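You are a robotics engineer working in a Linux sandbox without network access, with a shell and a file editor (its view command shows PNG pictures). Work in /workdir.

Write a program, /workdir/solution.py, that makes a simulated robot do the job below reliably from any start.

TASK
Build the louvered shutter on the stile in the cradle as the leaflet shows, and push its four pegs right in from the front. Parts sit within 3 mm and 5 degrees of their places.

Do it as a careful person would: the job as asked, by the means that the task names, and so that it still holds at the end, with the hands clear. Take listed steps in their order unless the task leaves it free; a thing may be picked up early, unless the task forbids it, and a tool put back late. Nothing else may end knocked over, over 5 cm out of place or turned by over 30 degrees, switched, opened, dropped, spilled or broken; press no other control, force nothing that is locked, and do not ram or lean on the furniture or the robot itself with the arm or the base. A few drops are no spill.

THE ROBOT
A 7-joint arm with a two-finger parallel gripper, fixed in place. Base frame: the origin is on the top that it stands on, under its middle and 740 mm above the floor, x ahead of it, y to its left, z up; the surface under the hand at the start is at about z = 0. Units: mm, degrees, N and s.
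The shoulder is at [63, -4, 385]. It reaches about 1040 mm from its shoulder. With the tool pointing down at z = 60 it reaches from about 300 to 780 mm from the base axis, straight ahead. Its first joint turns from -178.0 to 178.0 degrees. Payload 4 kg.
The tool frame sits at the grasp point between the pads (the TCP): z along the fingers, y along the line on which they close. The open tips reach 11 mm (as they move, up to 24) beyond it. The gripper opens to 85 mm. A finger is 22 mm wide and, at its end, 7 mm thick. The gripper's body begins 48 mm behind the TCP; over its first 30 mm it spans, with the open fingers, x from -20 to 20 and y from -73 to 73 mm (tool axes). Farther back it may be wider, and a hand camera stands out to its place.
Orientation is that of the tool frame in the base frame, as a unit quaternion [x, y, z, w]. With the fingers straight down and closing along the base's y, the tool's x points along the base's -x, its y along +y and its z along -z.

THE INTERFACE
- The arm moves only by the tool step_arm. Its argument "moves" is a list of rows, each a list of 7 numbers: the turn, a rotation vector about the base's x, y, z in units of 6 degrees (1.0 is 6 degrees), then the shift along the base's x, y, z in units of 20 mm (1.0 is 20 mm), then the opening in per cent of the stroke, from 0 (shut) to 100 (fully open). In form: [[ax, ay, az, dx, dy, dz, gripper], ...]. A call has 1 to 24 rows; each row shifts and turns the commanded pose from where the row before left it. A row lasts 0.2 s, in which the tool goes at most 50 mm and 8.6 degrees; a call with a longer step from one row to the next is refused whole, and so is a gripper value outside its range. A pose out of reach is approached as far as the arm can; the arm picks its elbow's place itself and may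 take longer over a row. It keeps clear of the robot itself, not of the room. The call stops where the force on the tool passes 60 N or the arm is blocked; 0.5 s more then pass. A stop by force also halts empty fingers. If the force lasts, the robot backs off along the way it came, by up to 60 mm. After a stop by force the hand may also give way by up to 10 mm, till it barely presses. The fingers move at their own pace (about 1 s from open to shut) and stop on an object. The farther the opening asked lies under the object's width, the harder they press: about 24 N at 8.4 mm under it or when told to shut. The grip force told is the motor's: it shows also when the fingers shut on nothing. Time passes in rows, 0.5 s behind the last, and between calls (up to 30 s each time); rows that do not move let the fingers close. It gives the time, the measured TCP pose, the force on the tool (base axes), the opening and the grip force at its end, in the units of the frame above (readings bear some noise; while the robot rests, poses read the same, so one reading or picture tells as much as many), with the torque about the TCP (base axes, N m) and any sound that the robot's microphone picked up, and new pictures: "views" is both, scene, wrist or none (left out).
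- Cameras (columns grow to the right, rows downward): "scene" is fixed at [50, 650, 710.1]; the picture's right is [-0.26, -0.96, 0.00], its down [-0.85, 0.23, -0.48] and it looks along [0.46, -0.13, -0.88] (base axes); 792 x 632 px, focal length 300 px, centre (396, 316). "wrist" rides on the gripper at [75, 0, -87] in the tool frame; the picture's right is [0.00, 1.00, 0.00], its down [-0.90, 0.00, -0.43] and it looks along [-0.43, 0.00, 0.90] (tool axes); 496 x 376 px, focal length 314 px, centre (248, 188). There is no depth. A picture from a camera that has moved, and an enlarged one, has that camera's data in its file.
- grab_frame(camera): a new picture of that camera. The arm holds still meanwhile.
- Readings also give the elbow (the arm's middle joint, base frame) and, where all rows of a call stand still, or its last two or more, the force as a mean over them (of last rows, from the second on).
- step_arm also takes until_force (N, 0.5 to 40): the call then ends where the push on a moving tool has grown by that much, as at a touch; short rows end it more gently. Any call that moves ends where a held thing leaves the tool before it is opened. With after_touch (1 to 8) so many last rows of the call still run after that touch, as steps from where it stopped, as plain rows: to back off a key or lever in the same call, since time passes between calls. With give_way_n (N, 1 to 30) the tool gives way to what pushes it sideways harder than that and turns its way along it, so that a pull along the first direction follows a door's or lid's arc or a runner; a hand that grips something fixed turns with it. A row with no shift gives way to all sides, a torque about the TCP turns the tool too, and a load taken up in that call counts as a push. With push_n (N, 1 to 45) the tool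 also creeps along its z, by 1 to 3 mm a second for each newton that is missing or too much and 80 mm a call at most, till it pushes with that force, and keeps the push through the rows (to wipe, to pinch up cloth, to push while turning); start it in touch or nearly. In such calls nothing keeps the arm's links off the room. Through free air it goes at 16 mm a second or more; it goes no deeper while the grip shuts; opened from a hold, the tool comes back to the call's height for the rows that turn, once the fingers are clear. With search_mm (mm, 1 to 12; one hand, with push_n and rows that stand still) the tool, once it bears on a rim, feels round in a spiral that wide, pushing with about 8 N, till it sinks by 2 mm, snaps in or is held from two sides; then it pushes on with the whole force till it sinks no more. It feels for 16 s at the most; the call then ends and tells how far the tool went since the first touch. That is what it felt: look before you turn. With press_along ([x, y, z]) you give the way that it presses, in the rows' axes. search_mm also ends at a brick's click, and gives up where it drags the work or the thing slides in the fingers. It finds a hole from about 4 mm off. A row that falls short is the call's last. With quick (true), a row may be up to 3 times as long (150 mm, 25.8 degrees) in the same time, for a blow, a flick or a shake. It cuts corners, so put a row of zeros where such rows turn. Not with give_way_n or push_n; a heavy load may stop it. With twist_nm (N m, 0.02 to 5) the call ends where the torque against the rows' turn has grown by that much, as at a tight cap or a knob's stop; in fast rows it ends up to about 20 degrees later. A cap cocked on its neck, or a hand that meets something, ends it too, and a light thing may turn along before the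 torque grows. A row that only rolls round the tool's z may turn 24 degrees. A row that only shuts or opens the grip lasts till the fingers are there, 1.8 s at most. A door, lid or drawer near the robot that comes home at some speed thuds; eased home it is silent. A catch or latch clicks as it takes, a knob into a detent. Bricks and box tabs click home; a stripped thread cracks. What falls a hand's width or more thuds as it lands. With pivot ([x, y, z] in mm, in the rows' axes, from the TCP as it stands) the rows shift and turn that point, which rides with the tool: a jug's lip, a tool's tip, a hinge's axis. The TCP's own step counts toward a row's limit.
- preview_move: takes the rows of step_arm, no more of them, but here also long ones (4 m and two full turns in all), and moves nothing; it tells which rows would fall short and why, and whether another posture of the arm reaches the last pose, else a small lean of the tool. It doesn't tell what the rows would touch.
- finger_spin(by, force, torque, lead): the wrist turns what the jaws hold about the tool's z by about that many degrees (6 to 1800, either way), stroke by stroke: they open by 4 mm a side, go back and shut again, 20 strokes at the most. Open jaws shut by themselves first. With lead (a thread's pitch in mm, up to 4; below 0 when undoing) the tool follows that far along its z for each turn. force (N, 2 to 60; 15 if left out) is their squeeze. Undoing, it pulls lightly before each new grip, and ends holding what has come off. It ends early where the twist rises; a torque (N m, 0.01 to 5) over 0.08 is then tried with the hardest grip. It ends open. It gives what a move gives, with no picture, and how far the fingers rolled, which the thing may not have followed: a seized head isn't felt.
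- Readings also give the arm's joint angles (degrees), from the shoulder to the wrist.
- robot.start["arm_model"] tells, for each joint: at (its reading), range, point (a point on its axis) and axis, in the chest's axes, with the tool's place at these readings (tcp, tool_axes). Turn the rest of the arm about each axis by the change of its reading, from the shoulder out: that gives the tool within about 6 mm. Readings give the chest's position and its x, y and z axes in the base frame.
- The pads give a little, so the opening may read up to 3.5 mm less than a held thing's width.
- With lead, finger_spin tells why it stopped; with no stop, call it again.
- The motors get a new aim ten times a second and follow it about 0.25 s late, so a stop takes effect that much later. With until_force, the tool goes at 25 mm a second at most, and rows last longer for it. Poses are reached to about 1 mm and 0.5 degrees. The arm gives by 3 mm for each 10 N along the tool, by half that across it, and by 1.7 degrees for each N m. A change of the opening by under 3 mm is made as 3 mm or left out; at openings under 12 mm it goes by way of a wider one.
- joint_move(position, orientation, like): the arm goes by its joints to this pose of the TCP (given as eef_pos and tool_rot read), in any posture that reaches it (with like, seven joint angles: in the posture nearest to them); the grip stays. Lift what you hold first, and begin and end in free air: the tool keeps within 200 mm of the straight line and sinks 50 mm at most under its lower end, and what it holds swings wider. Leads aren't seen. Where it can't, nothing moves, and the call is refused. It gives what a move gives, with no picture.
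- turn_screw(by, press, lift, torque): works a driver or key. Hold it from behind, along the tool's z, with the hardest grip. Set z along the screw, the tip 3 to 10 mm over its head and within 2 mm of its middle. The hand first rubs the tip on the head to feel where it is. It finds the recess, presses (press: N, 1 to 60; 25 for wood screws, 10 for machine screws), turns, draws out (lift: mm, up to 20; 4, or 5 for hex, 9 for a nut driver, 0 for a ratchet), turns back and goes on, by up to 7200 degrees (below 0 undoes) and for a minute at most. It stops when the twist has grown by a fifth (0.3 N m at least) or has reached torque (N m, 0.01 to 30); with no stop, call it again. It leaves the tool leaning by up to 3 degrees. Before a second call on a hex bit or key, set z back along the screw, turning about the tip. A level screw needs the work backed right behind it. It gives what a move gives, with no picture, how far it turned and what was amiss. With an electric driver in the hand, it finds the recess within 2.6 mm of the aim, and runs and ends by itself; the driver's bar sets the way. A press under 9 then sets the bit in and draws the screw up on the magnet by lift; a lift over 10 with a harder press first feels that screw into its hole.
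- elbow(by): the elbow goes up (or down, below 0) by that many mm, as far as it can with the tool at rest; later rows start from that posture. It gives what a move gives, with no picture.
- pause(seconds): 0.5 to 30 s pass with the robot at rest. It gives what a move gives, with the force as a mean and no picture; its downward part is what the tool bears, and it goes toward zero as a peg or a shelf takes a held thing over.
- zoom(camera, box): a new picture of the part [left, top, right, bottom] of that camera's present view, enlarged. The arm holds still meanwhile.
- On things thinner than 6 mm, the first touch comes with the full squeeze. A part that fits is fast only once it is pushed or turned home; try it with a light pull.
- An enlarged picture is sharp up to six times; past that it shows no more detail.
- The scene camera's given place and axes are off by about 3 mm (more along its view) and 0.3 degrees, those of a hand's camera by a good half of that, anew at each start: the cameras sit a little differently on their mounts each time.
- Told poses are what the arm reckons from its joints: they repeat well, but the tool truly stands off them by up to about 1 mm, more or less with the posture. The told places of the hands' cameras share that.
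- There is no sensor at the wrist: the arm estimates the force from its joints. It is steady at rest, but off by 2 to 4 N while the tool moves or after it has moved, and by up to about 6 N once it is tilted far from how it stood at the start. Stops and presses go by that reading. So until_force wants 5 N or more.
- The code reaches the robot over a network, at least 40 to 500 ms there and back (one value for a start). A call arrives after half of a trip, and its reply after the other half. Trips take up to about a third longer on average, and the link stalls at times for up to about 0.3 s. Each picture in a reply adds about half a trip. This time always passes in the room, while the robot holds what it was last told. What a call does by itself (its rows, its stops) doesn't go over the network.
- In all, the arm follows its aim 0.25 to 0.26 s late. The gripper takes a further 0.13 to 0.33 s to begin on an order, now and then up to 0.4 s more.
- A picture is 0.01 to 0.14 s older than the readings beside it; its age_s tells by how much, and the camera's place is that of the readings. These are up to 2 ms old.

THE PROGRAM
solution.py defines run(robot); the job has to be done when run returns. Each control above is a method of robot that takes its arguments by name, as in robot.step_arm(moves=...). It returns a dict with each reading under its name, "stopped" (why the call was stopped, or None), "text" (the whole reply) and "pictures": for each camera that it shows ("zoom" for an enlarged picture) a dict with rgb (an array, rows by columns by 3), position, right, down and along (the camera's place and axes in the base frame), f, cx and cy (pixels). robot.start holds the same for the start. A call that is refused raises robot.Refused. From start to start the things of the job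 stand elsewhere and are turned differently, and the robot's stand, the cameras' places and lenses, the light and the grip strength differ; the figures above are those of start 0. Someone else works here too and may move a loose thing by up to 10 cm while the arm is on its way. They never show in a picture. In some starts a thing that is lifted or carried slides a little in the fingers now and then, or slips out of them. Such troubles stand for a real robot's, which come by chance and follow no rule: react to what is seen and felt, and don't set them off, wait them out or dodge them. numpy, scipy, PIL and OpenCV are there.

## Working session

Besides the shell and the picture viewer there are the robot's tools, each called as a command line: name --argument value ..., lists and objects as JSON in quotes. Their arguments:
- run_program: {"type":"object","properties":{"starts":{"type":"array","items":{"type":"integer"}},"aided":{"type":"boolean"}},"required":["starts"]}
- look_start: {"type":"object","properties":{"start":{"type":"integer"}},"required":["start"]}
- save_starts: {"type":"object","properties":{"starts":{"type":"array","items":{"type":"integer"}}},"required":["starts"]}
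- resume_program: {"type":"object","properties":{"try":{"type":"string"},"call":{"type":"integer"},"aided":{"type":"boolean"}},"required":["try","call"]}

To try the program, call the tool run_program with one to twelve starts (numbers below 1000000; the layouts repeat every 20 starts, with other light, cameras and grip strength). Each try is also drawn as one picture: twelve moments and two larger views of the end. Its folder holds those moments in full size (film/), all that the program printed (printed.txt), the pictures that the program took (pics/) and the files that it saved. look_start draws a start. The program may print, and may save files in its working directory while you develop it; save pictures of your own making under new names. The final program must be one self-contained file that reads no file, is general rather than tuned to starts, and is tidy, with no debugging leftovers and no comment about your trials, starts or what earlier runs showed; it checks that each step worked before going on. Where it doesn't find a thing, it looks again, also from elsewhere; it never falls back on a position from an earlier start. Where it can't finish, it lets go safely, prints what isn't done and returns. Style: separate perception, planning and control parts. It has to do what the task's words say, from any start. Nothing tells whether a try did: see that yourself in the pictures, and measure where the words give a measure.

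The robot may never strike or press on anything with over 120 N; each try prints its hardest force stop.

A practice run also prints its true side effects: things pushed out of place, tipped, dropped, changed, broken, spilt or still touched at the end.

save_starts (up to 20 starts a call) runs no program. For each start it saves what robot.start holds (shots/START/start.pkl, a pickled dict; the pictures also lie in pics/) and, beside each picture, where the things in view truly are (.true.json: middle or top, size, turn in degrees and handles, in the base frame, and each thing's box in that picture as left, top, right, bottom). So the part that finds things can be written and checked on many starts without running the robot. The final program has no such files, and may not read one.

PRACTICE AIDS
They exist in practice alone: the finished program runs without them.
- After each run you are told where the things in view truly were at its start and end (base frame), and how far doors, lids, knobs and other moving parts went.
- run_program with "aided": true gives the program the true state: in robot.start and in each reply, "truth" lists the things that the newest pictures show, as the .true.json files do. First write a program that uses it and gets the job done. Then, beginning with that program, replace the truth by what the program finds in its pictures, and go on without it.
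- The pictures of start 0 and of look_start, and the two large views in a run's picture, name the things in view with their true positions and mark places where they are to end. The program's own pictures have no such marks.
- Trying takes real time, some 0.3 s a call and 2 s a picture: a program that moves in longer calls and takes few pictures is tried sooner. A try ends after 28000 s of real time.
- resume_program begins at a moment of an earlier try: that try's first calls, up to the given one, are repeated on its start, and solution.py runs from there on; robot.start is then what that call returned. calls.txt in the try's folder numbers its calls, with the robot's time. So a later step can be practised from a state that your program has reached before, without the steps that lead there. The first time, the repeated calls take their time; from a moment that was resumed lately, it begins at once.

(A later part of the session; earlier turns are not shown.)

run_program --starts '[93,94,95,96,97,98,99,100,101,102,105,107]'

```text
start 93: the program ran to its end; ended at 1072 s after 614 calls; force stops 0; side effects: none; picture: runs/054_start93/film.png
truly, at the start (base frame, mm): upper shutter stile middle [264.0, -196.0, 18.0], turned 179.0 degrees; tenoned shutter rail middle [472.0, 594.0, 15.0], turned 87.0 degrees; tenoned shutter rail middle [477.0, 716.0, 15.0], turned 97.0 degrees; louver slat middle [460.0, -56.0, 15.0], turned 106.0 degrees; louver slat middle [480.0, 15.0, 15.0], turned 92.0 degrees; louver slat middle [487.0, 82.0, 15.0], turned 95.0 degrees; louver slat middle [468.0, 140.0, 15.0], turned 92.0 degrees; louver slat middle [460.0, 204.0, 15.0], turned 86.0 degrees; louver slat middle [455.0, 262.0, 15.0], turned 94.0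 degrees; louver slat middle [456.0, 319.0, 15.0], turned 93.0 degrees; louver slat middle [469.0, 381.0, 15.0], turned 95.0 degrees; louver slat middle [478.0, 441.0, 15.0], turned 95.0 degrees; louver slat middle [484.0, 506.0, 15.0], turned 81.0 degrees; square walnut peg middle [257.0, 488.0, 8.0], turned 46.0 degrees; square walnut peg middle [248.0, 543.0, 8.0], turned -118.0 degrees; square walnut peg middle [247.0, 685.0, 8.0], turned 89.0 degrees
truly, at the end (base frame, mm): upper shutter stile middle [315.0, 260.0, 196.0], turned -90.0 degrees; tenoned shutter rail middle [315.0, 88.0, 116.0], turned 90.0 degrees; tenoned shutter rail middle [314.0, 432.0, 116.0], turned 90.0 degrees; louver slat middle [315.0, 216.0, 116.0], turned 125.0 degrees; louver slat middle [315.0, 129.0, 116.0], turned -55.0 degrees; louver slat middle [315.0, 158.0, 116.0], turned -55.0 degrees; louver slat middle [315.0, 187.0, 116.0], turned -55.0 degrees; louver slat middle [315.0, 332.0, 116.0], turned 125.0 degrees; louver slat middle [315.0, 303.0, 116.0], turned -55.0 degrees; louver slat middle [315.0, 246.0, 116.0], turned 125.0 degrees; louver slat middle [315.0, 275.0, 116.0], turned -55.0 degrees; louver slat middle [315.0, 361.0, 116.0], turned -55.0 degrees; louver slat middle [315.0, 391.0, 116.0], turned -55.0 degrees; square walnut peg middle [325.0, 432.0, 195.0], turned 90.0 degrees; square walnut peg middle [325.0, 88.0, 37.0], turned 90.0 degrees; square walnut peg middle [325.0, 432.0, 37.0], turned 90.0 degrees
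calls 614 time 1072.2

start 94: the program ran to its end; ended at 1162 s after 647 calls; force stops 0; side effects: none; picture: runs/054_start94/film.png
truly, at the start (base frame, mm): upper shutter stile middle [152.0, -293.0, 18.0], turned 136.0 degrees; tenoned shutter rail middle [711.0, 183.0, 15.0], turned 27.0 degrees; tenoned shutter rail middle [808.0, 258.0, 15.0], turned 40.0 degrees; louver slat middle [226.0, -245.0, 11.0], turned 52.0 degrees; louver slat middle [347.0, -269.0, 15.0], turned 49.0 degrees; louver slat middle [400.0, -220.0, 15.0], turned 38.0 degrees; louver slat middle [428.0, -147.0, 15.0], turned 47.0 degrees; louver slat middle [472.0, -115.0, 15.0], turned 43.0 degrees; louver slat middle [530.0, -81.0, 15.0], turned 45.0 degrees; louver slat middle [557.0, -34.0, 15.0], turned 43.0 degrees; louver slat middle [602.0, 8.0, 15.0], turned 39.0 degrees; louver slat middle [645.0, 46.0, 15.0], turned 45.0 degrees; louver slat middle [669.0, 96.0, 15.0], turned 42.0 degrees; square walnut peg middle [559.0, 226.0, 8.0], turned 0.0 degrees; square walnut peg middle [529.0, 278.0, 8.0], turned -53.0 degrees; square walnut peg middle [662.0, 337.0, 8.0], turned 67.0 degrees
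truly, at the end (base frame, mm): upper shutter stile middle [407.0, 32.0, 196.0], turned -135.0 degrees; tenoned shutter rail middle [285.0, -89.0, 116.0], turned 45.0 degrees; tenoned shutter rail middle [528.0, 154.0, 116.0], turned 45.0 degrees; louver slat middle [314.0, -60.0, 116.0], turned -100.0 degrees; louver slat middle [335.0, -40.0, 116.0], turned -100.0 degrees; louver slat middle [355.0, -19.0, 116.0], turned -100.0 degrees; louver slat middle [376.0, 2.0, 116.0], turned 80.0 degrees; louver slat middle [458.0, 83.0, 116.0], turned 80.0 degrees; louver slat middle [396.0, 22.0, 116.0], turned 80.0 degrees; louver slat middle [417.0, 43.0, 116.0], turned -100.0 degrees; louver slat middle [437.0, 63.0, 116.0], turned -100.0 degrees; louver slat middle [499.0, 125.0, 116.0], turned -100.0 degrees; louver slat middle [478.0, 104.0, 116.0], turned 80.0 degrees; square walnut peg middle [535.0, 146.0, 195.0], turned 45.0 degrees; square walnut peg middle [292.0, -97.0, 37.0], turned 45.0 degrees; square walnut peg middle [536.0, 147.0, 37.0], turned 45.0 degrees
peg 3: the peg is not where it was
calls 647 time 1162.0

start 95: the program ran to its end; ended at 1169 s after 568 calls; force stops 0; side effects: none; picture: runs/054_start95/film.png
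truly, at the start (base frame, mm): upper shutter stile middle [180.0, -203.0, 18.0], turned -168.0 degrees; tenoned shutter rail middle [367.0, 604.0, 15.0], turned 91.0 degrees; tenoned shutter rail middle [360.0, 711.0, 15.0], turned 106.0 degrees; louver slat middle [364.0, -52.0, 15.0], turned 88.0 degrees; louver slat middle [385.0, 16.0, 15.0], turned 85.0 degrees; louver slat middle [344.0, 73.0, 15.0], turned 88.0 degrees; louver slat middle [386.0, 145.0, 15.0], turned 87.0 degrees; louver slat middle [372.0, 207.0, 15.0], turned 89.0 degrees; louver slat middle [385.0, 266.0, 15.0], turned 86.0 degrees; louver slat middle [368.0, 320.0, 15.0], turned 89.0 degrees; louver slat middle [357.0, 377.0, 15.0], turned 96.0 degrees; louver slat middle [368.0, 440.0, 15.0], turned 92.0 degrees; louver slat middle [383.0, 514.0, 15.0], turned 83.0 degrees; square walnut peg middle [211.0, 500.0, 8.0], turned 110.0 degrees; square walnut peg middle [212.0, 569.0, 8.0], turned 78.0 degrees; square walnut peg middle [217.0, 618.0, 8.0], turned 78.0 degrees
truly, at the end (base frame, mm): upper shutter stile middle [214.0, 260.0, 196.0], turned -90.0 degrees; tenoned shutter rail middle [214.0, 88.0, 116.0], turned 90.0 degrees; tenoned shutter rail middle [214.0, 431.0, 116.0], turned 90.0 degrees; louver slat middle [215.0, 129.0, 116.0], turned -55.0 degrees; louver slat middle [215.0, 158.0, 116.0], turned -55.0 degrees; louver slat middle [214.0, 187.0, 116.0], turned -55.0 degrees; louver slat middle [215.0, 216.0, 116.0], turned -55.0 degrees; louver slat middle [214.0, 246.0, 116.0], turned -55.0 degrees; louver slat middle [214.0, 275.0, 116.0], turned -55.0 degrees; louver slat middle [215.0, 303.0, 116.0], turned -55.0 degrees; louver slat middle [215.0, 332.0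, 116.0], turned 125.0 degrees; louver slat middle [215.0, 361.0, 116.0], turned -55.0 degrees; louver slat middle [215.0, 390.0, 116.0], turned -55.0 degrees; square walnut peg middle [225.0, 88.0, 37.0], turned 90.0 degrees; square walnut peg middle [225.0, 431.0, 37.0], turned 90.0 degrees; square walnut peg middle [225.0, 87.0, 195.0], turned 90.0 degrees
calls 568 time 1168.3

start 96: the program ran to its end; ended at 1446 s after 792 calls; force stops 0; side effects: none; picture: runs/054_start96/film.png
truly, at the start (base frame, mm): upper shutter stile middle [306.0, -140.0, 18.0], turned 174.0 degrees; tenoned shutter rail middle [448.0, 572.0, 15.0], turned 90.0 degrees; tenoned shutter rail middle [456.0, 705.0, 15.0], turned 62.0 degrees; louver slat middle [460.0, -47.0, 15.0], turned 97.0 degrees; louver slat middle [459.0, 28.0, 15.0], turned 88.0 degrees; louver slat middle [456.0, 81.0, 15.0], turned 92.0 degrees; louver slat middle [468.0, 146.0, 15.0], turned 92.0 degrees; louver slat middle [450.0, 209.0, 15.0], turned 91.0 degrees; louver slat middle [447.0, 265.0, 15.0], turned 85.0 degrees; louver slat middle [465.0, 328.0, 15.0], turned 89.0 degrees; louver slat middle [455.0, 383.0, 15.0], turned 91.0 degrees; louver slat middle [473.0, 435.0, 15.0], turned 92.0 degrees; louver slat middle [477.0, 505.0, 15.0], turned 94.0 degrees; square walnut peg middle [296.0, 498.0, 8.0], turned 6.0 degrees; square walnut peg middle [355.0, 497.0, 8.0], turned 68.0 degrees; square walnut peg middle [314.0, 645.0, 8.0], turned 125.0 degrees
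truly, at the end (base frame, mm): upper shutter stile middle [315.0, 261.0, 196.0], turned 90.0 degrees; tenoned shutter rail middle [315.0, 89.0, 116.0], turned 90.0 degrees; tenoned shutter rail middle [315.0, 433.0, 116.0], turned 90.0 degrees; louver slat middle [316.0, 130.0, 116.0], turned 125.0 degrees; louver slat middle [315.0, 275.0, 116.0], turned -55.0 degrees; louver slat middle [315.0, 304.0, 116.0], turned 125.0 degrees; louver slat middle [315.0, 159.0, 116.0], turned -55.0 degrees; louver slat middle [315.0, 188.0, 116.0], turned -55.0 degrees; louver slat middle [315.0, 217.0, 116.0], turned -55.0 degrees; louver slat middle [315.0, 246.0, 116.0], turned -55.0 degrees; louver slat middle [315.0, 333.0, 116.0], turned -55.0 degrees; louver slat middle [315.0, 362.0, 116.0], turned -55.0 degrees; louver slat middle [315.0, 391.0, 116.0], turned -55.0 degrees; square walnut peg middle [326.0, 89.0, 195.0], turned 90.0 degrees; square walnut peg middle [325.0, 432.0, 37.0], turned 90.0 degrees; square walnut peg middle [326.0, 89.0, 37.0], turned 90.0 degrees
slat 1: the slat slipped out of the fingers
slat 10: the slat slipped out of the fingers
upper stile: the upper stile does not go over the tenons
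calls 792 time 1445.8

start 97: the program ran to its end; ended at 1069 s after 569 calls; force stops 0; side effects: none; picture: runs/054_start97/film.png
truly, at the start (base frame, mm): upper shutter stile middle [15.0, -238.0, 18.0], turned 130.0 degrees; tenoned shutter rail middle [675.0, 101.0, 15.0], turned 31.0 degrees; tenoned shutter rail middle [770.0, 199.0, 15.0], turned 50.0 degrees; louver slat middle [249.0, -371.0, 15.0], turned 43.0 degrees; louver slat middle [283.0, -327.0, 15.0], turned 42.0 degrees; louver slat middle [301.0, -258.0, 15.0], turned 47.0 degrees; louver slat middle [374.0, -241.0, 15.0], turned 44.0 degrees; louver slat middle [383.0, -176.0, 15.0], turned 44.0 degrees; louver slat middle [449.0, -147.0, 15.0], turned 41.0 degrees; louver slat middle [486.0, -105.0, 15.0], turned 43.0 degrees; louver slat middle [530.0, -52.0, 15.0], turned 43.0 degrees; louver slat middle [581.0, -20.0, 15.0], turned 46.0 degrees; louver slat middle [627.0, 23.0, 15.0], turned 48.0 degrees; square walnut peg middle [480.0, 201.0, 8.0], turned -150.0 degrees; square walnut peg middle [569.0, 189.0, 8.0], turned 61.0 degrees; square walnut peg middle [534.0, 120.0, 8.0], turned 105.0 degrees
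truly, at the end (base frame, mm): upper shutter stile middle [335.0, -39.0, 196.0], turned -135.0 degrees; tenoned shutter rail middle [213.0, -161.0, 116.0], turned 45.0 degrees; tenoned shutter rail middle [457.0, 83.0, 116.0], turned 45.0 degrees; louver slat middle [243.0, -131.0, 116.0], turned -100.0 degrees; louver slat middle [264.0, -111.0, 116.0], turned -100.0 degrees; louver slat middle [305.0, -70.0, 116.0], turned -100.0 degrees; louver slat middle [284.0, -91.0, 116.0], turned -100.0 degrees; louver slat middle [346.0, -29.0, 116.0], turned -100.0 degrees; louver slat middle [325.0, -50.0, 116.0], turned -100.0 degrees; louver slat middle [366.0, -9.0, 116.0], turned -100.0 degrees; louver slat middle [407.0, 33.0, 116.0], turned 80.0 degrees; louver slat middle [387.0, 12.0, 116.0], turned -100.0 degrees; louver slat middle [428.0, 53.0, 116.0], turned -100.0 degrees; square walnut peg middle [463.0, 75.0, 195.0], turned 45.0 degrees; square walnut peg middle [464.0, 75.0, 37.0], turned 45.0 degrees; square walnut peg middle [221.0, -168.0, 37.0], turned 45.0 degrees
calls 569 time 1069.0

start 98: the program ran to its end; ended at 1320 s after 712 calls; force stops 0; side effects: none; picture: runs/054_start98/film.png
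truly, at the start (base frame, mm): upper shutter stile middle [168.0, -366.0, 18.0], turned 140.0 degrees; tenoned shutter rail middle [749.0, 68.0, 15.0], turned 52.0 degrees; tenoned shutter rail middle [830.0, 203.0, 15.0], turned 70.0 degrees; louver slat middle [309.0, -382.0, 15.0], turned 44.0 degrees; louver slat middle [324.0, -316.0, 15.0], turned 48.0 degrees; louver slat middle [374.0, -272.0, 15.0], turned 51.0 degrees; louver slat middle [413.0, -218.0, 15.0], turned 49.0 degrees; louver slat middle [465.0, -194.0, 15.0], turned 43.0 degrees; louver slat middle [516.0, -154.0, 15.0], turned 41.0 degrees; louver slat middle [572.0, -108.0, 15.0], turned 49.0 degrees; louver slat middle [600.0, -62.0, 15.0], turned 45.0 degrees; louver slat middle [647.0, -36.0, 15.0], turned 45.0 degrees; louver slat middle [705.0, 9.0, 15.0], turned 46.0 degrees; square walnut peg middle [571.0, 178.0, 8.0], turned 82.0 degrees; square walnut peg middle [482.0, 224.0, 8.0], turned -98.0 degrees; square walnut peg middle [601.0, 241.0, 8.0], turned 75.0 degrees
truly, at the end (base frame, mm): upper shutter stile middle [407.0, -39.0, 196.0], turned -135.0 degrees; tenoned shutter rail middle [529.0, 83.0, 116.0], turned 45.0 degrees; tenoned shutter rail middle [285.0, -160.0, 116.0], turned 45.0 degrees; louver slat middle [315.0, -131.0, 116.0], turned -100.0 degrees; louver slat middle [335.0, -111.0, 116.0], turned -100.0 degrees; louver slat middle [356.0, -90.0, 116.0], turned 80.0 degrees; louver slat middle [376.0, -70.0, 116.0], turned -100.0 degrees; louver slat middle [397.0, -49.0, 116.0], turned -100.0 degrees; louver slat middle [417.0, -29.0, 116.0], turned 80.0 degrees; louver slat middle [458.0, 12.0, 116.0], turned -100.0 degrees; louver slat middle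 [438.0, -8.0, 116.0], turned 80.0 degrees; louver slat middle [479.0, 33.0, 116.0], turned -100.0 degrees; louver slat middle [499.0, 53.0, 116.0], turned -100.0 degrees; square walnut peg middle [293.0, -168.0, 37.0], turned 45.0 degrees; square walnut peg middle [536.0, 76.0, 195.0], turned -135.0 degrees; square walnut peg middle [536.0, 76.0, 37.0], turned 45.0 degrees
slat 3: the slat slipped out of the fingers
slat 6: the slat slipped out of the fingers
slat 9: the slat slipped out of the fingers
peg 4: the peg slipped out of the fingers
calls 712 time 1319.9

start 99: the program ran to its end; ended at 1428 s after 734 calls; force stops 0; side effects: none; picture: runs/054_start99/film.png
truly, at the start (base frame, mm): upper shutter stile middle [48.0, -283.0, 18.0], turned 139.0 degrees; tenoned shutter rail middle [728.0, 118.0, 15.0], turned 44.0 degrees; tenoned shutter rail middle [786.0, 206.0, 15.0], turned 71.0 degrees; louver slat middle [254.0, -338.0, 15.0], turned 52.0 degrees; louver slat middle [316.0, -297.0, 15.0], turned 41.0 degrees; louver slat middle [342.0, -243.0, 15.0], turned 46.0 degrees; louver slat middle [380.0, -187.0, 15.0], turned 38.0 degrees; louver slat middle [444.0, -170.0, 15.0], turned 44.0 degrees; louver slat middle [467.0, -108.0, 15.0], turned 48.0 degrees; louver slat middle [511.0, -75.0, 15.0], turned 44.0 degrees; louver slat middle [561.0, -32.0, 15.0], turned 43.0 degrees; louver slat middle [596.0, 22.0, 15.0], turned 40.0 degrees; louver slat middle [683.0, 68.0, 15.0], turned 54.0 degrees; square walnut peg middle [567.0, 206.0, 8.0], turned 28.0 degrees; square walnut peg middle [451.0, 218.0, 8.0], turned 28.0 degrees; square walnut peg middle [614.0, 277.0, 8.0], turned 66.0 degrees
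truly, at the end (base frame, mm): upper shutter stile middle [371.0, -3.0, 196.0], turned -135.0 degrees; tenoned shutter rail middle [249.0, -125.0, 116.0], turned 45.0 degrees; tenoned shutter rail middle [493.0, 118.0, 116.0], turned 45.0 degrees; louver slat middle [279.0, -96.0, 116.0], turned -100.0 degrees; louver slat middle [300.0, -75.0, 116.0], turned -100.0 degrees; louver slat middle [320.0, -55.0, 116.0], turned -100.0 degrees; louver slat middle [341.0, -34.0, 116.0], turned 80.0 degrees; louver slat middle [464.0, 89.0, 116.0], turned -100.0 degrees; louver slat middle [361.0, -14.0, 116.0], turned 80.0 degrees; louver slat middle [381.0, 6.0, 116.0], turned -100.0 degrees; louver slat middle [402.0, 27.0, 116.0], turned -100.0 degrees; louver slat middle [423.0, 48.0, 116.0], turned 80.0 degrees; louver slat middle [443.0, 68.0, 116.0], turned -100.0 degrees; square walnut peg middle [257.0, -133.0, 37.0], turned 45.0 degrees; square walnut peg middle [257.0, -132.0, 195.0], turned 45.0 degrees; square walnut peg middle [500.0, 111.0, 37.0], turned 45.0 degrees
slat 4: the upper stile is not where it was
peg 2: the peg is not where it was
calls 734 time 1428.1

start 100: the program ran to its end; ended at 1352 s after 605 calls; force stops 0; side effects: none; picture: runs/054_start100/film.png
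truly, at the start (base frame, mm): upper shutter stile middle [213.0, -181.0, 18.0], turned -170.0 degrees; tenoned shutter rail middle [408.0, 538.0, 15.0], turned 112.0 degrees; tenoned shutter rail middle [399.0, 676.0, 15.0], turned 77.0 degrees; louver slat middle [396.0, -91.0, 15.0], turned 93.0 degrees; louver slat middle [429.0, -23.0, 15.0], turned 88.0 degrees; louver slat middle [418.0, 30.0, 15.0], turned 90.0 degrees; louver slat middle [420.0, 95.0, 15.0], turned 90.0 degrees; louver slat middle [396.0, 146.0, 15.0], turned 90.0 degrees; louver slat middle [399.0, 209.0, 15.0], turned 86.0 degrees; louver slat middle [410.0, 265.0, 15.0], turned 88.0 degrees; louver slat middle [405.0, 337.0, 15.0], turned 93.0 degrees; louver slat middle [418.0, 390.0, 15.0], turned 92.0 degrees; louver slat middle [418.0, 450.0, 15.0], turned 89.0 degrees; square walnut peg middle [277.0, 477.0, 8.0], turned -82.0 degrees; square walnut peg middle [253.0, 550.0, 8.0], turned 103.0 degrees; square walnut peg middle [236.0, 638.0, 8.0], turned 85.0 degrees
truly, at the end (base frame, mm): upper shutter stile middle [265.0, 211.0, 196.0], turned -90.0 degrees; tenoned shutter rail middle [265.0, 39.0, 116.0], turned 90.0 degrees; tenoned shutter rail middle [264.0, 383.0, 116.0], turned 90.0 degrees; louver slat middle [265.0, 80.0, 116.0], turned -55.0 degrees; louver slat middle [265.0, 109.0, 116.0], turned -55.0 degrees; louver slat middle [265.0, 138.0, 116.0], turned -55.0 degrees; louver slat middle [265.0, 167.0, 116.0], turned -55.0 degrees; louver slat middle [265.0, 196.0, 116.0], turned -55.0 degrees; louver slat middle [265.0, 225.0, 116.0], turned -55.0 degrees; louver slat middle [265.0, 254.0, 116.0], turned 125.0 degrees; louver slat middle [265.0, 283.0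, 116.0], turned 125.0 degrees; louver slat middle [265.0, 312.0, 116.0], turned -55.0 degrees; louver slat middle [265.0, 341.0, 116.0], turned -55.0 degrees; square walnut peg middle [275.0, 383.0, 195.0], turned 90.0 degrees; square walnut peg middle [275.0, 38.0, 37.0], turned 90.0 degrees; square walnut peg middle [275.0, 383.0, 37.0], turned 90.0 degrees
rail 1: the rail is not where it was
calls 605 time 1351.2

start 101: the program ran to its end; ended at 1402 s after 635 calls; force stops 0; side effects: none; picture: runs/054_start101/film.png
truly, at the start (base frame, mm): upper shutter stile middle [10.0, -273.0, 18.0], turned 128.0 degrees; tenoned shutter rail middle [694.0, 165.0, 15.0], turned 40.0 degrees; tenoned shutter rail middle [751.0, 242.0, 15.0], turned 53.0 degrees; louver slat middle [227.0, -310.0, 15.0], turned 45.0 degrees; louver slat middle [269.0, -239.0, 15.0], turned 46.0 degrees; louver slat middle [317.0, -204.0, 15.0], turned 45.0 degrees; louver slat middle [340.0, -149.0, 15.0], turned 45.0 degrees; louver slat middle [411.0, -132.0, 15.0], turned 43.0 degrees; louver slat middle [448.0, -83.0, 15.0], turned 45.0 degrees; louver slat middle [479.0, -32.0, 15.0], turned 46.0 degrees; louver slat middle [540.0, -1.0, 15.0], turned 42.0 degrees; louver slat middle [572.0, 47.0, 15.0], turned 42.0 degrees; louver slat middle [641.0, 107.0, 15.0], turned 51.0 degrees; square walnut peg middle [548.0, 203.0, 8.0], turned -145.0 degrees; square walnut peg middle [547.0, 300.0, 8.0], turned 25.0 degrees; square walnut peg middle [605.0, 267.0, 8.0], turned 39.0 degrees
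truly, at the end (base frame, mm): upper shutter stile middle [335.0, 31.0, 196.0], turned -135.0 degrees; tenoned shutter rail middle [457.0, 153.0, 116.0], turned 45.0 degrees; tenoned shutter rail middle [214.0, -90.0, 116.0], turned 45.0 degrees; louver slat middle [244.0, -61.0, 116.0], turned -100.0 degrees; louver slat middle [264.0, -40.0, 116.0], turned -100.0 degrees; louver slat middle [285.0, -20.0, 116.0], turned -100.0 degrees; louver slat middle [305.0, 1.0, 116.0], turned -100.0 degrees; louver slat middle [326.0, 21.0, 116.0], turned -100.0 degrees; louver slat middle [346.0, 42.0, 116.0], turned -100.0 degrees; louver slat middle [428.0, 124.0, 116.0], turned 80.0 degrees; louver slat middle [367.0, 62.0, 116.0], turned -100.0 degrees; louver slat middle [387.0, 83.0, 116.0], turned -100.0 degrees; louver slat middle [408.0, 103.0, 116.0], turned -100.0 degrees; square walnut peg middle [221.0, -98.0, 195.0], turned 45.0 degrees; square walnut peg middle [465.0, 146.0, 37.0], turned 45.0 degrees; square walnut peg middle [222.0, -97.0, 37.0], turned 45.0 degrees
slat 4: the slat slipped out of the fingers
slat 8: the slat slipped out of the fingers
calls 635 time 1401.3

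start 102: the program ran to its end; ended at 1051 s after 580 calls; force stops 0; side effects: none; picture: runs/054_start102/film.png
truly, at the start (base frame, mm): upper shutter stile middle [245.0, -168.0, 18.0], turned -174.0 degrees; tenoned shutter rail middle [474.0, 578.0, 15.0], turned 86.0 degrees; tenoned shutter rail middle [436.0, 670.0, 15.0], turned 91.0 degrees; louver slat middle [400.0, -74.0, 12.0], turned 100.0 degrees; louver slat middle [470.0, -7.0, 15.0], turned 89.0 degrees; louver slat middle [489.0, 86.0, 15.0], turned 91.0 degrees; louver slat middle [470.0, 144.0, 15.0], turned 89.0 degrees; louver slat middle [478.0, 201.0, 15.0], turned 90.0 degrees; louver slat middle [478.0, 262.0, 15.0], turned 96.0 degrees; louver slat middle [483.0, 328.0, 15.0], turned 89.0 degrees; louver slat middle [475.0, 384.0, 15.0], turned 87.0 degrees; louver slat middle [484.0, 446.0, 15.0], turned 88.0 degrees; louver slat middle [475.0, 514.0, 15.0], turned 88.0 degrees; square walnut peg middle [270.0, 517.0, 8.0], turned 134.0 degrees; square walnut peg middle [357.0, 519.0, 8.0], turned 71.0 degrees; square walnut peg middle [234.0, 576.0, 8.0], turned 66.0 degrees
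truly, at the end (base frame, mm): upper shutter stile middle [315.0, 260.0, 196.0], turned -90.0 degrees; tenoned shutter rail middle [315.0, 432.0, 116.0], turned 90.0 degrees; tenoned shutter rail middle [315.0, 88.0, 116.0], turned 90.0 degrees; louver slat middle [315.0, 158.0, 116.0], turned -55.0 degrees; louver slat middle [315.0, 129.0, 116.0], turned -55.0 degrees; louver slat middle [315.0, 187.0, 116.0], turned -55.0 degrees; louver slat middle [315.0, 216.0, 116.0], turned -55.0 degrees; louver slat middle [315.0, 245.0, 116.0], turned -55.0 degrees; louver slat middle [315.0, 275.0, 116.0], turned -55.0 degrees; louver slat middle [315.0, 304.0, 116.0], turned -55.0 degrees; louver slat middle [315.0, 332.0, 116.0], turned -55.0 degrees; louver slat middle [315.0, 362.0, 116.0], turned -55.0 degrees; louver slat middle [315.0, 391.0, 116.0], turned -55.0 degrees; square walnut peg middle [325.0, 87.0, 37.0], turned 90.0 degrees; square walnut peg middle [325.0, 432.0, 37.0], turned 90.0 degrees; square walnut peg middle [325.0, 88.0, 195.0], turned 90.0 degrees
rail 1: the rail is not where it was
calls 580 time 1050.5

start 105: the program ran to its end; ended at 1394 s after 694 calls; force stops 0; side effects: none; picture: runs/054_start105/film.png
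truly, at the start (base frame, mm): upper shutter stile middle [-1.0, -242.0, 18.0], turned 142.0 degrees; tenoned shutter rail middle [660.0, 146.0, 15.0], turned 41.0 degrees; tenoned shutter rail middle [745.0, 235.0, 15.0], turned 13.0 degrees; louver slat middle [216.0, -334.0, 13.0], turned 59.0 degrees; louver slat middle [237.0, -254.0, 15.0], turned 45.0 degrees; louver slat middle [306.0, -228.0, 15.0], turned 39.0 degrees; louver slat middle [347.0, -144.0, 15.0], turned 47.0 degrees; louver slat middle [399.0, -118.0, 15.0], turned 42.0 degrees; louver slat middle [429.0, -68.0, 15.0], turned 45.0 degrees; louver slat middle [474.0, -31.0, 15.0], turned 44.0 degrees; louver slat middle [538.0, -14.0, 15.0], turned 44.0 degrees; louver slat middle [578.0, 49.0, 15.0], turned 51.0 degrees; louver slat middle [614.0, 93.0, 15.0], turned 44.0 degrees; square walnut peg middle [401.0, 242.0, 8.0], turned 69.0 degrees; square walnut peg middle [425.0, 282.0, 8.0], turned 38.0 degrees; square walnut peg middle [521.0, 220.0, 8.0], turned 67.0 degrees
truly, at the end (base frame, mm): upper shutter stile middle [336.0, 32.0, 196.0], turned -135.0 degrees; tenoned shutter rail middle [215.0, -90.0, 116.0], turned 45.0 degrees; tenoned shutter rail middle [458.0, 153.0, 116.0], turned -135.0 degrees; louver slat middle [244.0, -61.0, 116.0], turned -100.0 degrees; louver slat middle [265.0, -40.0, 116.0], turned -100.0 degrees; louver slat middle [285.0, -20.0, 116.0], turned -100.0 degrees; louver slat middle [306.0, 1.0, 116.0], turned -100.0 degrees; louver slat middle [367.0, 63.0, 116.0], turned -100.0 degrees; louver slat middle [326.0, 21.0, 116.0], turned -100.0 degrees; louver slat middle [388.0, 83.0, 116.0], turned 80.0 degrees; louver slat middle [347.0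, 42.0, 116.0], turned -100.0 degrees; louver slat middle [408.0, 104.0, 116.0], turned -100.0 degrees; louver slat middle [429.0, 124.0, 116.0], turned 80.0 degrees; square walnut peg middle [465.0, 147.0, 195.0], turned 45.0 degrees; square walnut peg middle [222.0, -97.0, 195.0], turned -45.0 degrees; square walnut peg middle [222.0, -97.0, 37.0], turned 45.0 degrees
slat 9: the slat slipped out of the fingers
peg 3: the peg slipped out of the fingers
peg 3: the peg slipped out of the fingers
calls 694 time 1393.9

start 107: the program ran to its end; ended at 1842 s after 851 calls; force stops 3, the hardest at 60 N; side effects: none; picture: runs/054_start107/film.png
truly, at the start (base frame, mm): upper shutter stile middle [141.0, -212.0, 18.0], turned 159.0 degrees; tenoned shutter rail middle [272.0, 545.0, 15.0], turned 84.0 degrees; tenoned shutter rail middle [301.0, 649.0, 15.0], turned 85.0 degrees; louver slat middle [308.0, -90.0, 15.0], turned 93.0 degrees; louver slat middle [335.0, -30.0, 15.0], turned 84.0 degrees; louver slat middle [318.0, 30.0, 15.0], turned 90.0 degrees; louver slat middle [311.0, 100.0, 15.0], turned 90.0 degrees; louver slat middle [327.0, 153.0, 15.0], turned 88.0 degrees; louver slat middle [335.0, 219.0, 15.0], turned 90.0 degrees; louver slat middle [316.0, 269.0, 15.0], turned 91.0 degrees; louver slat middle [304.0, 322.0, 15.0], turned 86.0 degrees; louver slat middle [307.0, 387.0, 15.0], turned 94.0 degrees; louver slat middle [320.0, 462.0, 15.0], turned 83.0 degrees; square walnut peg middle [153.0, 473.0, 8.0], turned 103.0 degrees; square walnut peg middle [141.0, 539.0, 8.0], turned 87.0 degrees; square walnut peg middle [144.0, 607.0, 8.0], turned -40.0 degrees
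truly, at the end (base frame, mm): upper shutter stile middle [164.0, 209.0, 196.0], turned -90.0 degrees; tenoned shutter rail middle [165.0, 38.0, 116.0], turned -90.0 degrees; tenoned shutter rail middle [164.0, 382.0, 116.0], turned 90.0 degrees; louver slat middle [165.0, 137.0, 116.0], turned -55.0 degrees; louver slat middle [165.0, 108.0, 116.0], turned 125.0 degrees; louver slat middle [165.0, 166.0, 116.0], turned 125.0 degrees; louver slat middle [165.0, 195.0, 116.0], turned 125.0 degrees; louver slat middle [165.0, 79.0, 116.0], turned -55.0 degrees; louver slat middle [165.0, 224.0, 116.0], turned 125.0 degrees; louver slat middle [165.0, 253.0, 116.0], turned -55.0 degrees; louver slat middle [165.0, 340.0, 116.0], turned -55.0 degrees; louver slat middle [165.0, 282.0, 116.0], turned 125.0 degrees; louver slat middle [165.0, 311.0, 116.0], turned -55.0 degrees; square walnut peg middle [175.0, 38.0, 37.0], turned 90.0 degrees; square walnut peg middle [175.0, 381.0, 37.0], turned 90.0 degrees; square walnut peg middle [175.0, 38.0, 195.0], turned 90.0 degrees
rail 2: the rail slipped out of the fingers
slat 5: the slat slipped out of the fingers
slat 7: the slat slipped out of the fingers
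slat 8: the slat slipped out of the fingers
slat 9: the slat slipped out of the fingers
calls 851 time 1841.8
```

```bash
cd /workdir; for d in runs/054_*; do echo "$d $(grep -o 'lower_stile [^ ]*' $d/log.txt | cut -d' ' -f2 | tr '\n' ' ') | gaps $(grep -o '] gap .*' $d/log.txt | cut -d' ' -f3 | tr '\n' ' ') | $(grep -c EXCEPTION $d/log.txt) exc $(grep -c REFUSED $d/log.txt) ref"; done; grep -n "passed\|60 N\|blocked" runs/054_start107/log.txt | cut -c1-220 | head; sed -n '/===== upper stile/,/===== peg 1/p' runs/054_start96/log.txt | grep -v "wood\|STOP" | cut -c1-150
```

```text
runs/054_start100 0.0  | gaps 0.8 1.3 0.4 0.9  | 0 exc 3 ref
runs/054_start101 27.0 26.9 0.0  | gaps 0.7 1.0 0.3 1.1  | 0 exc 5 ref
runs/054_start102 0.0  | gaps 0.9 0.5 0.5 0.5  | 0 exc 0 ref
runs/054_start105 0.0  | gaps 0.8 1.3 0.3 1.2  | 0 exc 6 ref
runs/054_start107 0.0  | gaps 0.4 0.4 0.8 1.1  | 0 exc 8 ref
runs/054_start93 0.0  | gaps 1.0 0.9 1.0 0.5  | 0 exc 0 ref
runs/054_start94 13.9 0.0  | gaps 0.8 1.2 0.4 1.1  | 0 exc 3 ref
runs/054_start95 0.0  | gaps 0.8 0.4 0.1 1.2  | 0 exc 2 ref
runs/054_start96 28.6 27.9 27.4 27.8 27.4 27.7 27.8 0.0  | gaps 0.8 1.0 0.6 1.0  | 0 exc 0 ref
runs/054_start97 0.0  | gaps 0.8 1.1 0.3 1.1  | 0 exc 3 ref
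runs/054_start98 0.0  | gaps 0.9 0.2 1.2 1.2  | 0 exc 6 ref
runs/054_start99 0.0  | gaps 0.9 0.7 0.4 1.1  | 0 exc 7 ref
237:[581 1233] STOP stopped in row 5: the force on the tool passed its limit at 60 N (the readings are from after the stop); the commanded pose is now the measured one F [0.2, 0.8, 0.4]
249:[609 1313] STOP stopped in row 22: the force on the tool passed its limit at 60 N (the readings are from after the stop); the commanded pose is now the measured one F [1.4, 0.7, 2.3]
255:[623 1350] STOP stopped in row 4: the force on the tool passed its limit at 60 N (the readings are from after the stop); the commanded pose is now the measured one F [0.8, 2.1, 1.2]
[506 939] ===== upper stile
[516 966] fit lying upper stile [-0.27  0.88  0.  ] rv [0.   0.   0.05] sup 0.98 end 0.92 n 381
[517 968] feel -0.1 err [ 0.6 -0.3 -0.1] F [-0.2  1.8  0.2] T [-0.18, -0.06, 0.38]
[518 970] opening 0 -> 30.1 grip 22.7
[522 976] fit held upper stile [-0.   -0.24  1.95] rv [ 0.13 -1.58 -0.2 ] sup 0.85 end 1.00 n 52
[522 976] fit built rail [-0.74  0.53 -0.32] rv [-0.02  0.    0.  ] sup 0.94 end 0.96 n 83
[524 978] fit held upper stile [ 0.    0.09 -0.2 ] rv [-0.05  0.08 -0.01] sup 0.93 end 1.00 n 56
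[524 978] fit built rail [-0.08  0.33 -0.24] rv [0.04 0.   0.  ] sup 0.82 end 0.90 n 99
[534 998] feel 21.7 err [-0.5 -0.4 22.4] F [-1.   1.5  0.7] T [-0.29, -0.25, 0.29]
[535 998] fit held upper stile [ 0.    0.35 -0.99] rv [-0.19 -3.44  0.09] sup 1.00 end 1.00 n 73
[536 1000] lower_stile 28.6 mid 40.7
[540 1005] feel 29.3 err [-0.6  0.1 29.6] F [-0.3  1.8  1.2] T [-0.17, -0.16, 0.2]
[541 1005] fit held upper stile [ 0.   -0.11  0.12] rv [0.06 0.02 0.07] sup 1.00 end 1.00 n 72
[542 1006] lower_stile 27.9 mid 40.2
[546 1010] feel 29.1 err [-0.7  1.2 29.1] F [ 0.9  1.2 -1.2] T [-0.01, 0.03, 0.13]
[547 1010] fit held upper stile [ 0.    0.06 -0.17] rv [-0.03  0.07 -0.04] sup 1.00 end 1.00 n 71
[548 1012] lower_stile 27.4 mid 40.8
[552 1016] feel 29.3 err [-0.9 -0.3 29.6] F [-1.3 -0.2  0.3] T [0.05, -0.16, 0.21]
[553 1016] fit held upper stile [-0.    0.39 -0.05] rv [-0.21 -0.19  0.  ] sup 1.00 end 1.00 n 72
[554 1018] lower_stile 27.8 mid 40.3
[558 1022] feel 29.2 err [ 0.   0.9 28.7] F [ 0.9  0.4 -1.9] T [-0.22, -0.06, 0.31]
[559 1022] fit held upper stile [ 0.   -0.29 -0.2 ] rv [ 0.15 -0.26  0.12] sup 1.00 end 1.00 n 72
[560 1024] lower_stile 27.4 mid 40.1
[564 1028] feel 29.0 err [-0.6  0.8 28.9] F [ 0.2  1.1 -0.1] T [-0.07, 0.0, 0.14]
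[565 1028] fit held upper stile [-0.   -0.1   0.29] rv [ 0.05 -0.1  -0.22] sup 1.00 end 1.00 n 74
[566 1030] lower_stile 27.7 mid 39.9
[570 1034] feel 29.2 err [-0.2  1.2 29.1] F [0.9 0.1 0.3] T [0.04, 0.02, 0.13]
[571 1034] fit held upper stile [-0.    0.18  0.27] rv [-0.1   0.01  0.15] sup 1.00 end 1.00 n 74
[572 1036] lower_stile 27.8 mid 40.2
[572 1036] PRINT upper stile: the upper stile does not go over the tenons
[574 1037] fit held upper stile [ 0.   -0.24 -0.29] rv [ 0.12 -0.04  0.08] sup 0.99 end 1.00 n 75
[578 1052] fit held upper stile [-0.   -0.15 -0.04] rv [ 0.08 -0.07 -0.11] sup 0.97 end 1.00 n 73
[580 1056] feel -0.2 err [ 0.2  0.4 -0.4] F [-0.9  1.2  0.9] T [-0.54, -0.04, 0.3]
[581 1057] opening 38.1 -> 37.4 grip 0.2
[590 1075] fit lying upper stile [ 0.19  0.13 -0.  ] rv [0.  0.  0.4] sup 1.00 end 1.00 n 297
[591 1078] feel 0.2 err [0.2 0.1 0.1] F [0.2 2.1 0.8] T [-0.38, 0.08, 0.34]
[592 1079] opening 0 -> 30.1 grip 23.0
[597 1087] fit held upper stile [-0.    0.16  0.11] rv [-0.09 -0.44  0.07] sup 1.00 end 1.00 n 41
[597 1087] fit built rail [-0.37  0.35 -0.2 ] rv [0.02 0.   0.  ] sup 0.90 end 0.94 n 99
[599 1090] fit held upper stile [ 0.    0.24 -0.2 ] rv [-0.14 -0.12 -0.09] sup 0.98 end 1.00 n 40
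[599 1090] fit built rail [-0.55  0.48  0.4 ] rv [0.02 0.   0.  ] sup 0.83 end 0.93 n 119
[608 1110] feel 2.1 err [-0.1 -0.6  2.4] F [0.5 0.9 4.5] T [0.01, -0.11, 0.18]
[608 1110] lower_stile 0.0 mid 0.1
[609 1112] opening 35.1 -> 35.7 grip 0.1
[611 1114] ===== peg 1
```

```bash
cd /workdir; sed -n 222,262p runs/054_start107/log.txt | cut -c1-190; grep -n "^5[67][0-9] \|^58[0-2] \|^60[0-9] \|^61[0-9] " runs/054_start107/calls.txt | cut -d: -f2 | tr '\n' ';'; ls runs/054_start107/*.pkl | grep fail; ls runs/054_start107/film
```

```text
[555 1168] fit lying slat [-0.    0.12  0.03] rv [-2.32  0.   -0.01] sup 0.87 end 1.00 n 307
[555 1168] stray slat [ 278. -273.   39.] 3 ('[ 278.  -272.7   39. ] rv [  -0.     -0.   -111.37]', array([-0.36, -0.93,  0.  ]), array([0., 0., 1.]))
[555 1168] survey [('slat', [334.0, 33.0, 3.0]), ('slat', [278.0, -273.0, 39.0])] missing []
[558 1185] fit lying slat [-0.59 -0.2  -0.  ] rv [0.   0.   0.02] sup 0.98 end 0.96 n 121
[559 1188] feel -0.5 err [-0.8  0.1 -0.9] F [-1.2  0.5 -2.2] T [0.01, -0.07, 0.09]
[560 1189] opening 0 -> 32.0 grip 25.3
[567 1205] fit held slat [ 0.72  0.17 -0.25] rv [-0.07  0.49  0.1 ] sup 0.98 end 1.00 n 97
[569 1207] fit held slat [-0.88 -0.04  0.22] rv [-0.2  -0.44  0.1 ] sup 1.00 end 1.00 n 70
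[569 1207] fit built lower stile [-0.29 -1.03  0.21] rv [-0.   -0.   -0.02] sup 0.97 end 1.00 n 87
[572 1212] feel 0.3 err [ 0.5 -0.1 -0.3] F [2.  0.  1.8] T [0.01, 0.1, 0.19]
[573 1214] opening 37.0 -> 36.8 grip 0.0
[575 1215] ===== slat 10
[575 1215] turnplan slat 0 None
[575 1215] dragplan slat (array([334.,  33.,  30.]), array([ 0.,  0., -1.]), array([   0., -125.,    0.]))
[579 1230] feel 3.0 err [-0.2  0.   2.3] F [0.5 1.  7.2] T [-0.22, 0.2, 0.29]
[581 1233] STOP stopped in row 5: the force on the tool passed its limit at 60 N (the readings are from after the stop); the commanded pose is now the measured one F [0.2, 0.8, 0.4]
[589 1250] fit lying slat [-0.09  0.   -0.09] rv [-0.32 -0.17 -0.02] sup 0.88 end 0.93 n 285
[589 1250] stray slat [334.  28.   3.] 3 ('[334.09  29.96   3.  ] rv [ 0.    0.   90.98]', array([-0.02,  1.  ,  0.  ]), array([0., 0., 1.]))
[589 1250] turnplan slat 0 None
[589 1250] dragplan slat (array([334.,  30.,  30.]), array([ 0.,  0., -1.]), array([   0., -150.,    0.]))
[593 1268] feel 2.7 err [ 0.5 -0.2  2.3] F [ 1.3 -0.1  7.2] T [-0.2, 0.13, 0.18]
[595 1272] STOP stopped in row 12: the force on the tool changed by as much as was asked; the commanded pose now lies on the row's line, as far along as the tool got F [0.7, 1.4, 0.7]
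[603 1289] fit lying slat [0.19 0.03 0.23] rv [-0.18  0.27 -0.01] sup 0.85 end 0.80 n 279
[603 1289] stray slat [334.   2.   3.] 3 ('[333.81   4.21   3.  ] rv [  0.     0.   -89.46]', array([ 0.01, -1.  ,  0.  ]), array([0., 0., 1.]))
[603 1289] turnplan slat 0 None
[603 1289] dragplan slat (array([334.,   4.,  30.]), array([ 0.,  0., -1.]), array([   0., -100.,    0.]))
[607 1307] feel 3.2 err [ 0.1 -0.2  2.2] F [0.6 1.  6.6] T [0.0, 0.05, 0.36]
[609 1313] STOP stopped in row 22: the force on the tool passed its limit at 60 N (the readings are from after the stop); the commanded pose is now the measured one F [1.4, 0.7, 2.3]
[617 1330] fit lying slat [-0.07  0.01  0.08] rv [ 0.4  -0.1   0.02] sup 0.86 end 0.81 n 290
[617 1330] stray slat [334. -50.   3.] 3 ('[333.69 -43.05   3.  ] rv [  0.     0.   -89.17]', array([ 0.01, -1.  ,  0.  ]), array([0., 0., 1.]))
[617 1330] turnplan slat 0 None
[617 1330] dragplan slat (array([334., -43.,  30.]), array([ 0.,  0., -1.]), array([  0., -60.,   0.]))
[621 1348] feel 2.5 err [ 0.  -0.2  2.2] F [0.6 2.1 7.8] T [-0.34, 0.12, 0.34]
[623 1350] STOP stopped in row 4: the force on the tool passed its limit at 60 N (the readings are from after the stop); the commanded pose is now the measured one F [0.8, 2.1, 1.2]
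[631 1367] fit lying slat [ 0.45 -0.05 -0.15] rv [ 0.58  0.64 -0.08] sup 0.84 end 0.78 n 285
[631 1367] stray slat [333. -46.   3.] 3 ('[333.61 -43.98   3.  ] rv [  0.     0.   -88.99]', array([ 0.02, -1.  ,  0.  ]), array([0., 0., 1.]))
[631 1367] turnplan slat 0 None
[631 1367] dragplan slat (array([334., -44.,  30.]), array([ 0.,  0., -1.]), array([  0., -60.,   0.]))
[635 1385] feel 2.9 err [-0.   0.2  2.2] F [0.9 0.9 6.4] T [-0.06, 0.1, 0.3]
[637 1390] STOP stopped in row 17: the force on the tool changed by as much as was asked; the commanded pose now lies on the row's line, as far along as the tool got F [0.6, 2.2, 1.4]
[645 1408] fit lying slat [-0.11 -0.02  0.14] rv [-0.29 -0.16 -0.03] sup 0.90 end 0.96 n 317
560 1206.6 s step_arm;561 1206.8 s zoom;562 1210.1 s step_arm;563 1211.0 s step_arm;564 1212.5 s step_arm;565 1213.8 s step_arm;566 1215.3 s step_arm;567 1215.5 s grab_frame;568 1226.2 s joint_move;569 1227.7 s step_arm;570 1228.9 s step_arm;571 1230.4 s step_arm;572 1231.3 s step_arm;573 1232.9 s step_arm;574 1234.0 s step_arm;575 1236.7 s joint_move;576 1239.0 s step_arm;577 1239.2 s grab_frame;578 1243.1 s joint_move;579 1243.3 s grab_frame;580 1249.9 s joint_move;581 1250.1 s grab_frame;582 1263.2 s joint_move;600 1308.0 s step_arm;601 1312.9 s step_arm;602 1314.0 s step_arm;603 1316.7 s joint_move;604 1318.7 s step_arm;605 1319.0 s grab_frame;606 1322.8 s joint_move;607 1323.0 s grab_frame;608 1329.6 s joint_move;609 1329.8 s grab_frame;610 1342.6 s joint_move;611 1344.9 s step_arm;612 1346.1 s step_arm;613 1347.7 s step_arm;614 1348.6 s step_arm;615 1350.0 s step_arm;616 1351.1 s step_arm;617 1353.7 s joint_move;618 1355.8 s step_arm;619 1356.1 s grab_frame;runs/054_start107/ck_fail243.pkl
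runs/054_start107/ck_fail368.pkl
runs/054_start107/ck_fail453.pkl
runs/054_start107/ck_fail49.pkl
runs/054_start107/ck_fail535.pkl
runs/054_start107/ck_fail851.pkl
00_0s.png
01_64s.png
02_106s.png
03_188s.png
04_305s.png
05_421s.png
06_647s.png
07_839s.png
08_1038s.png
09_1282s.png
10_1497s.png
11_1842s.png
```

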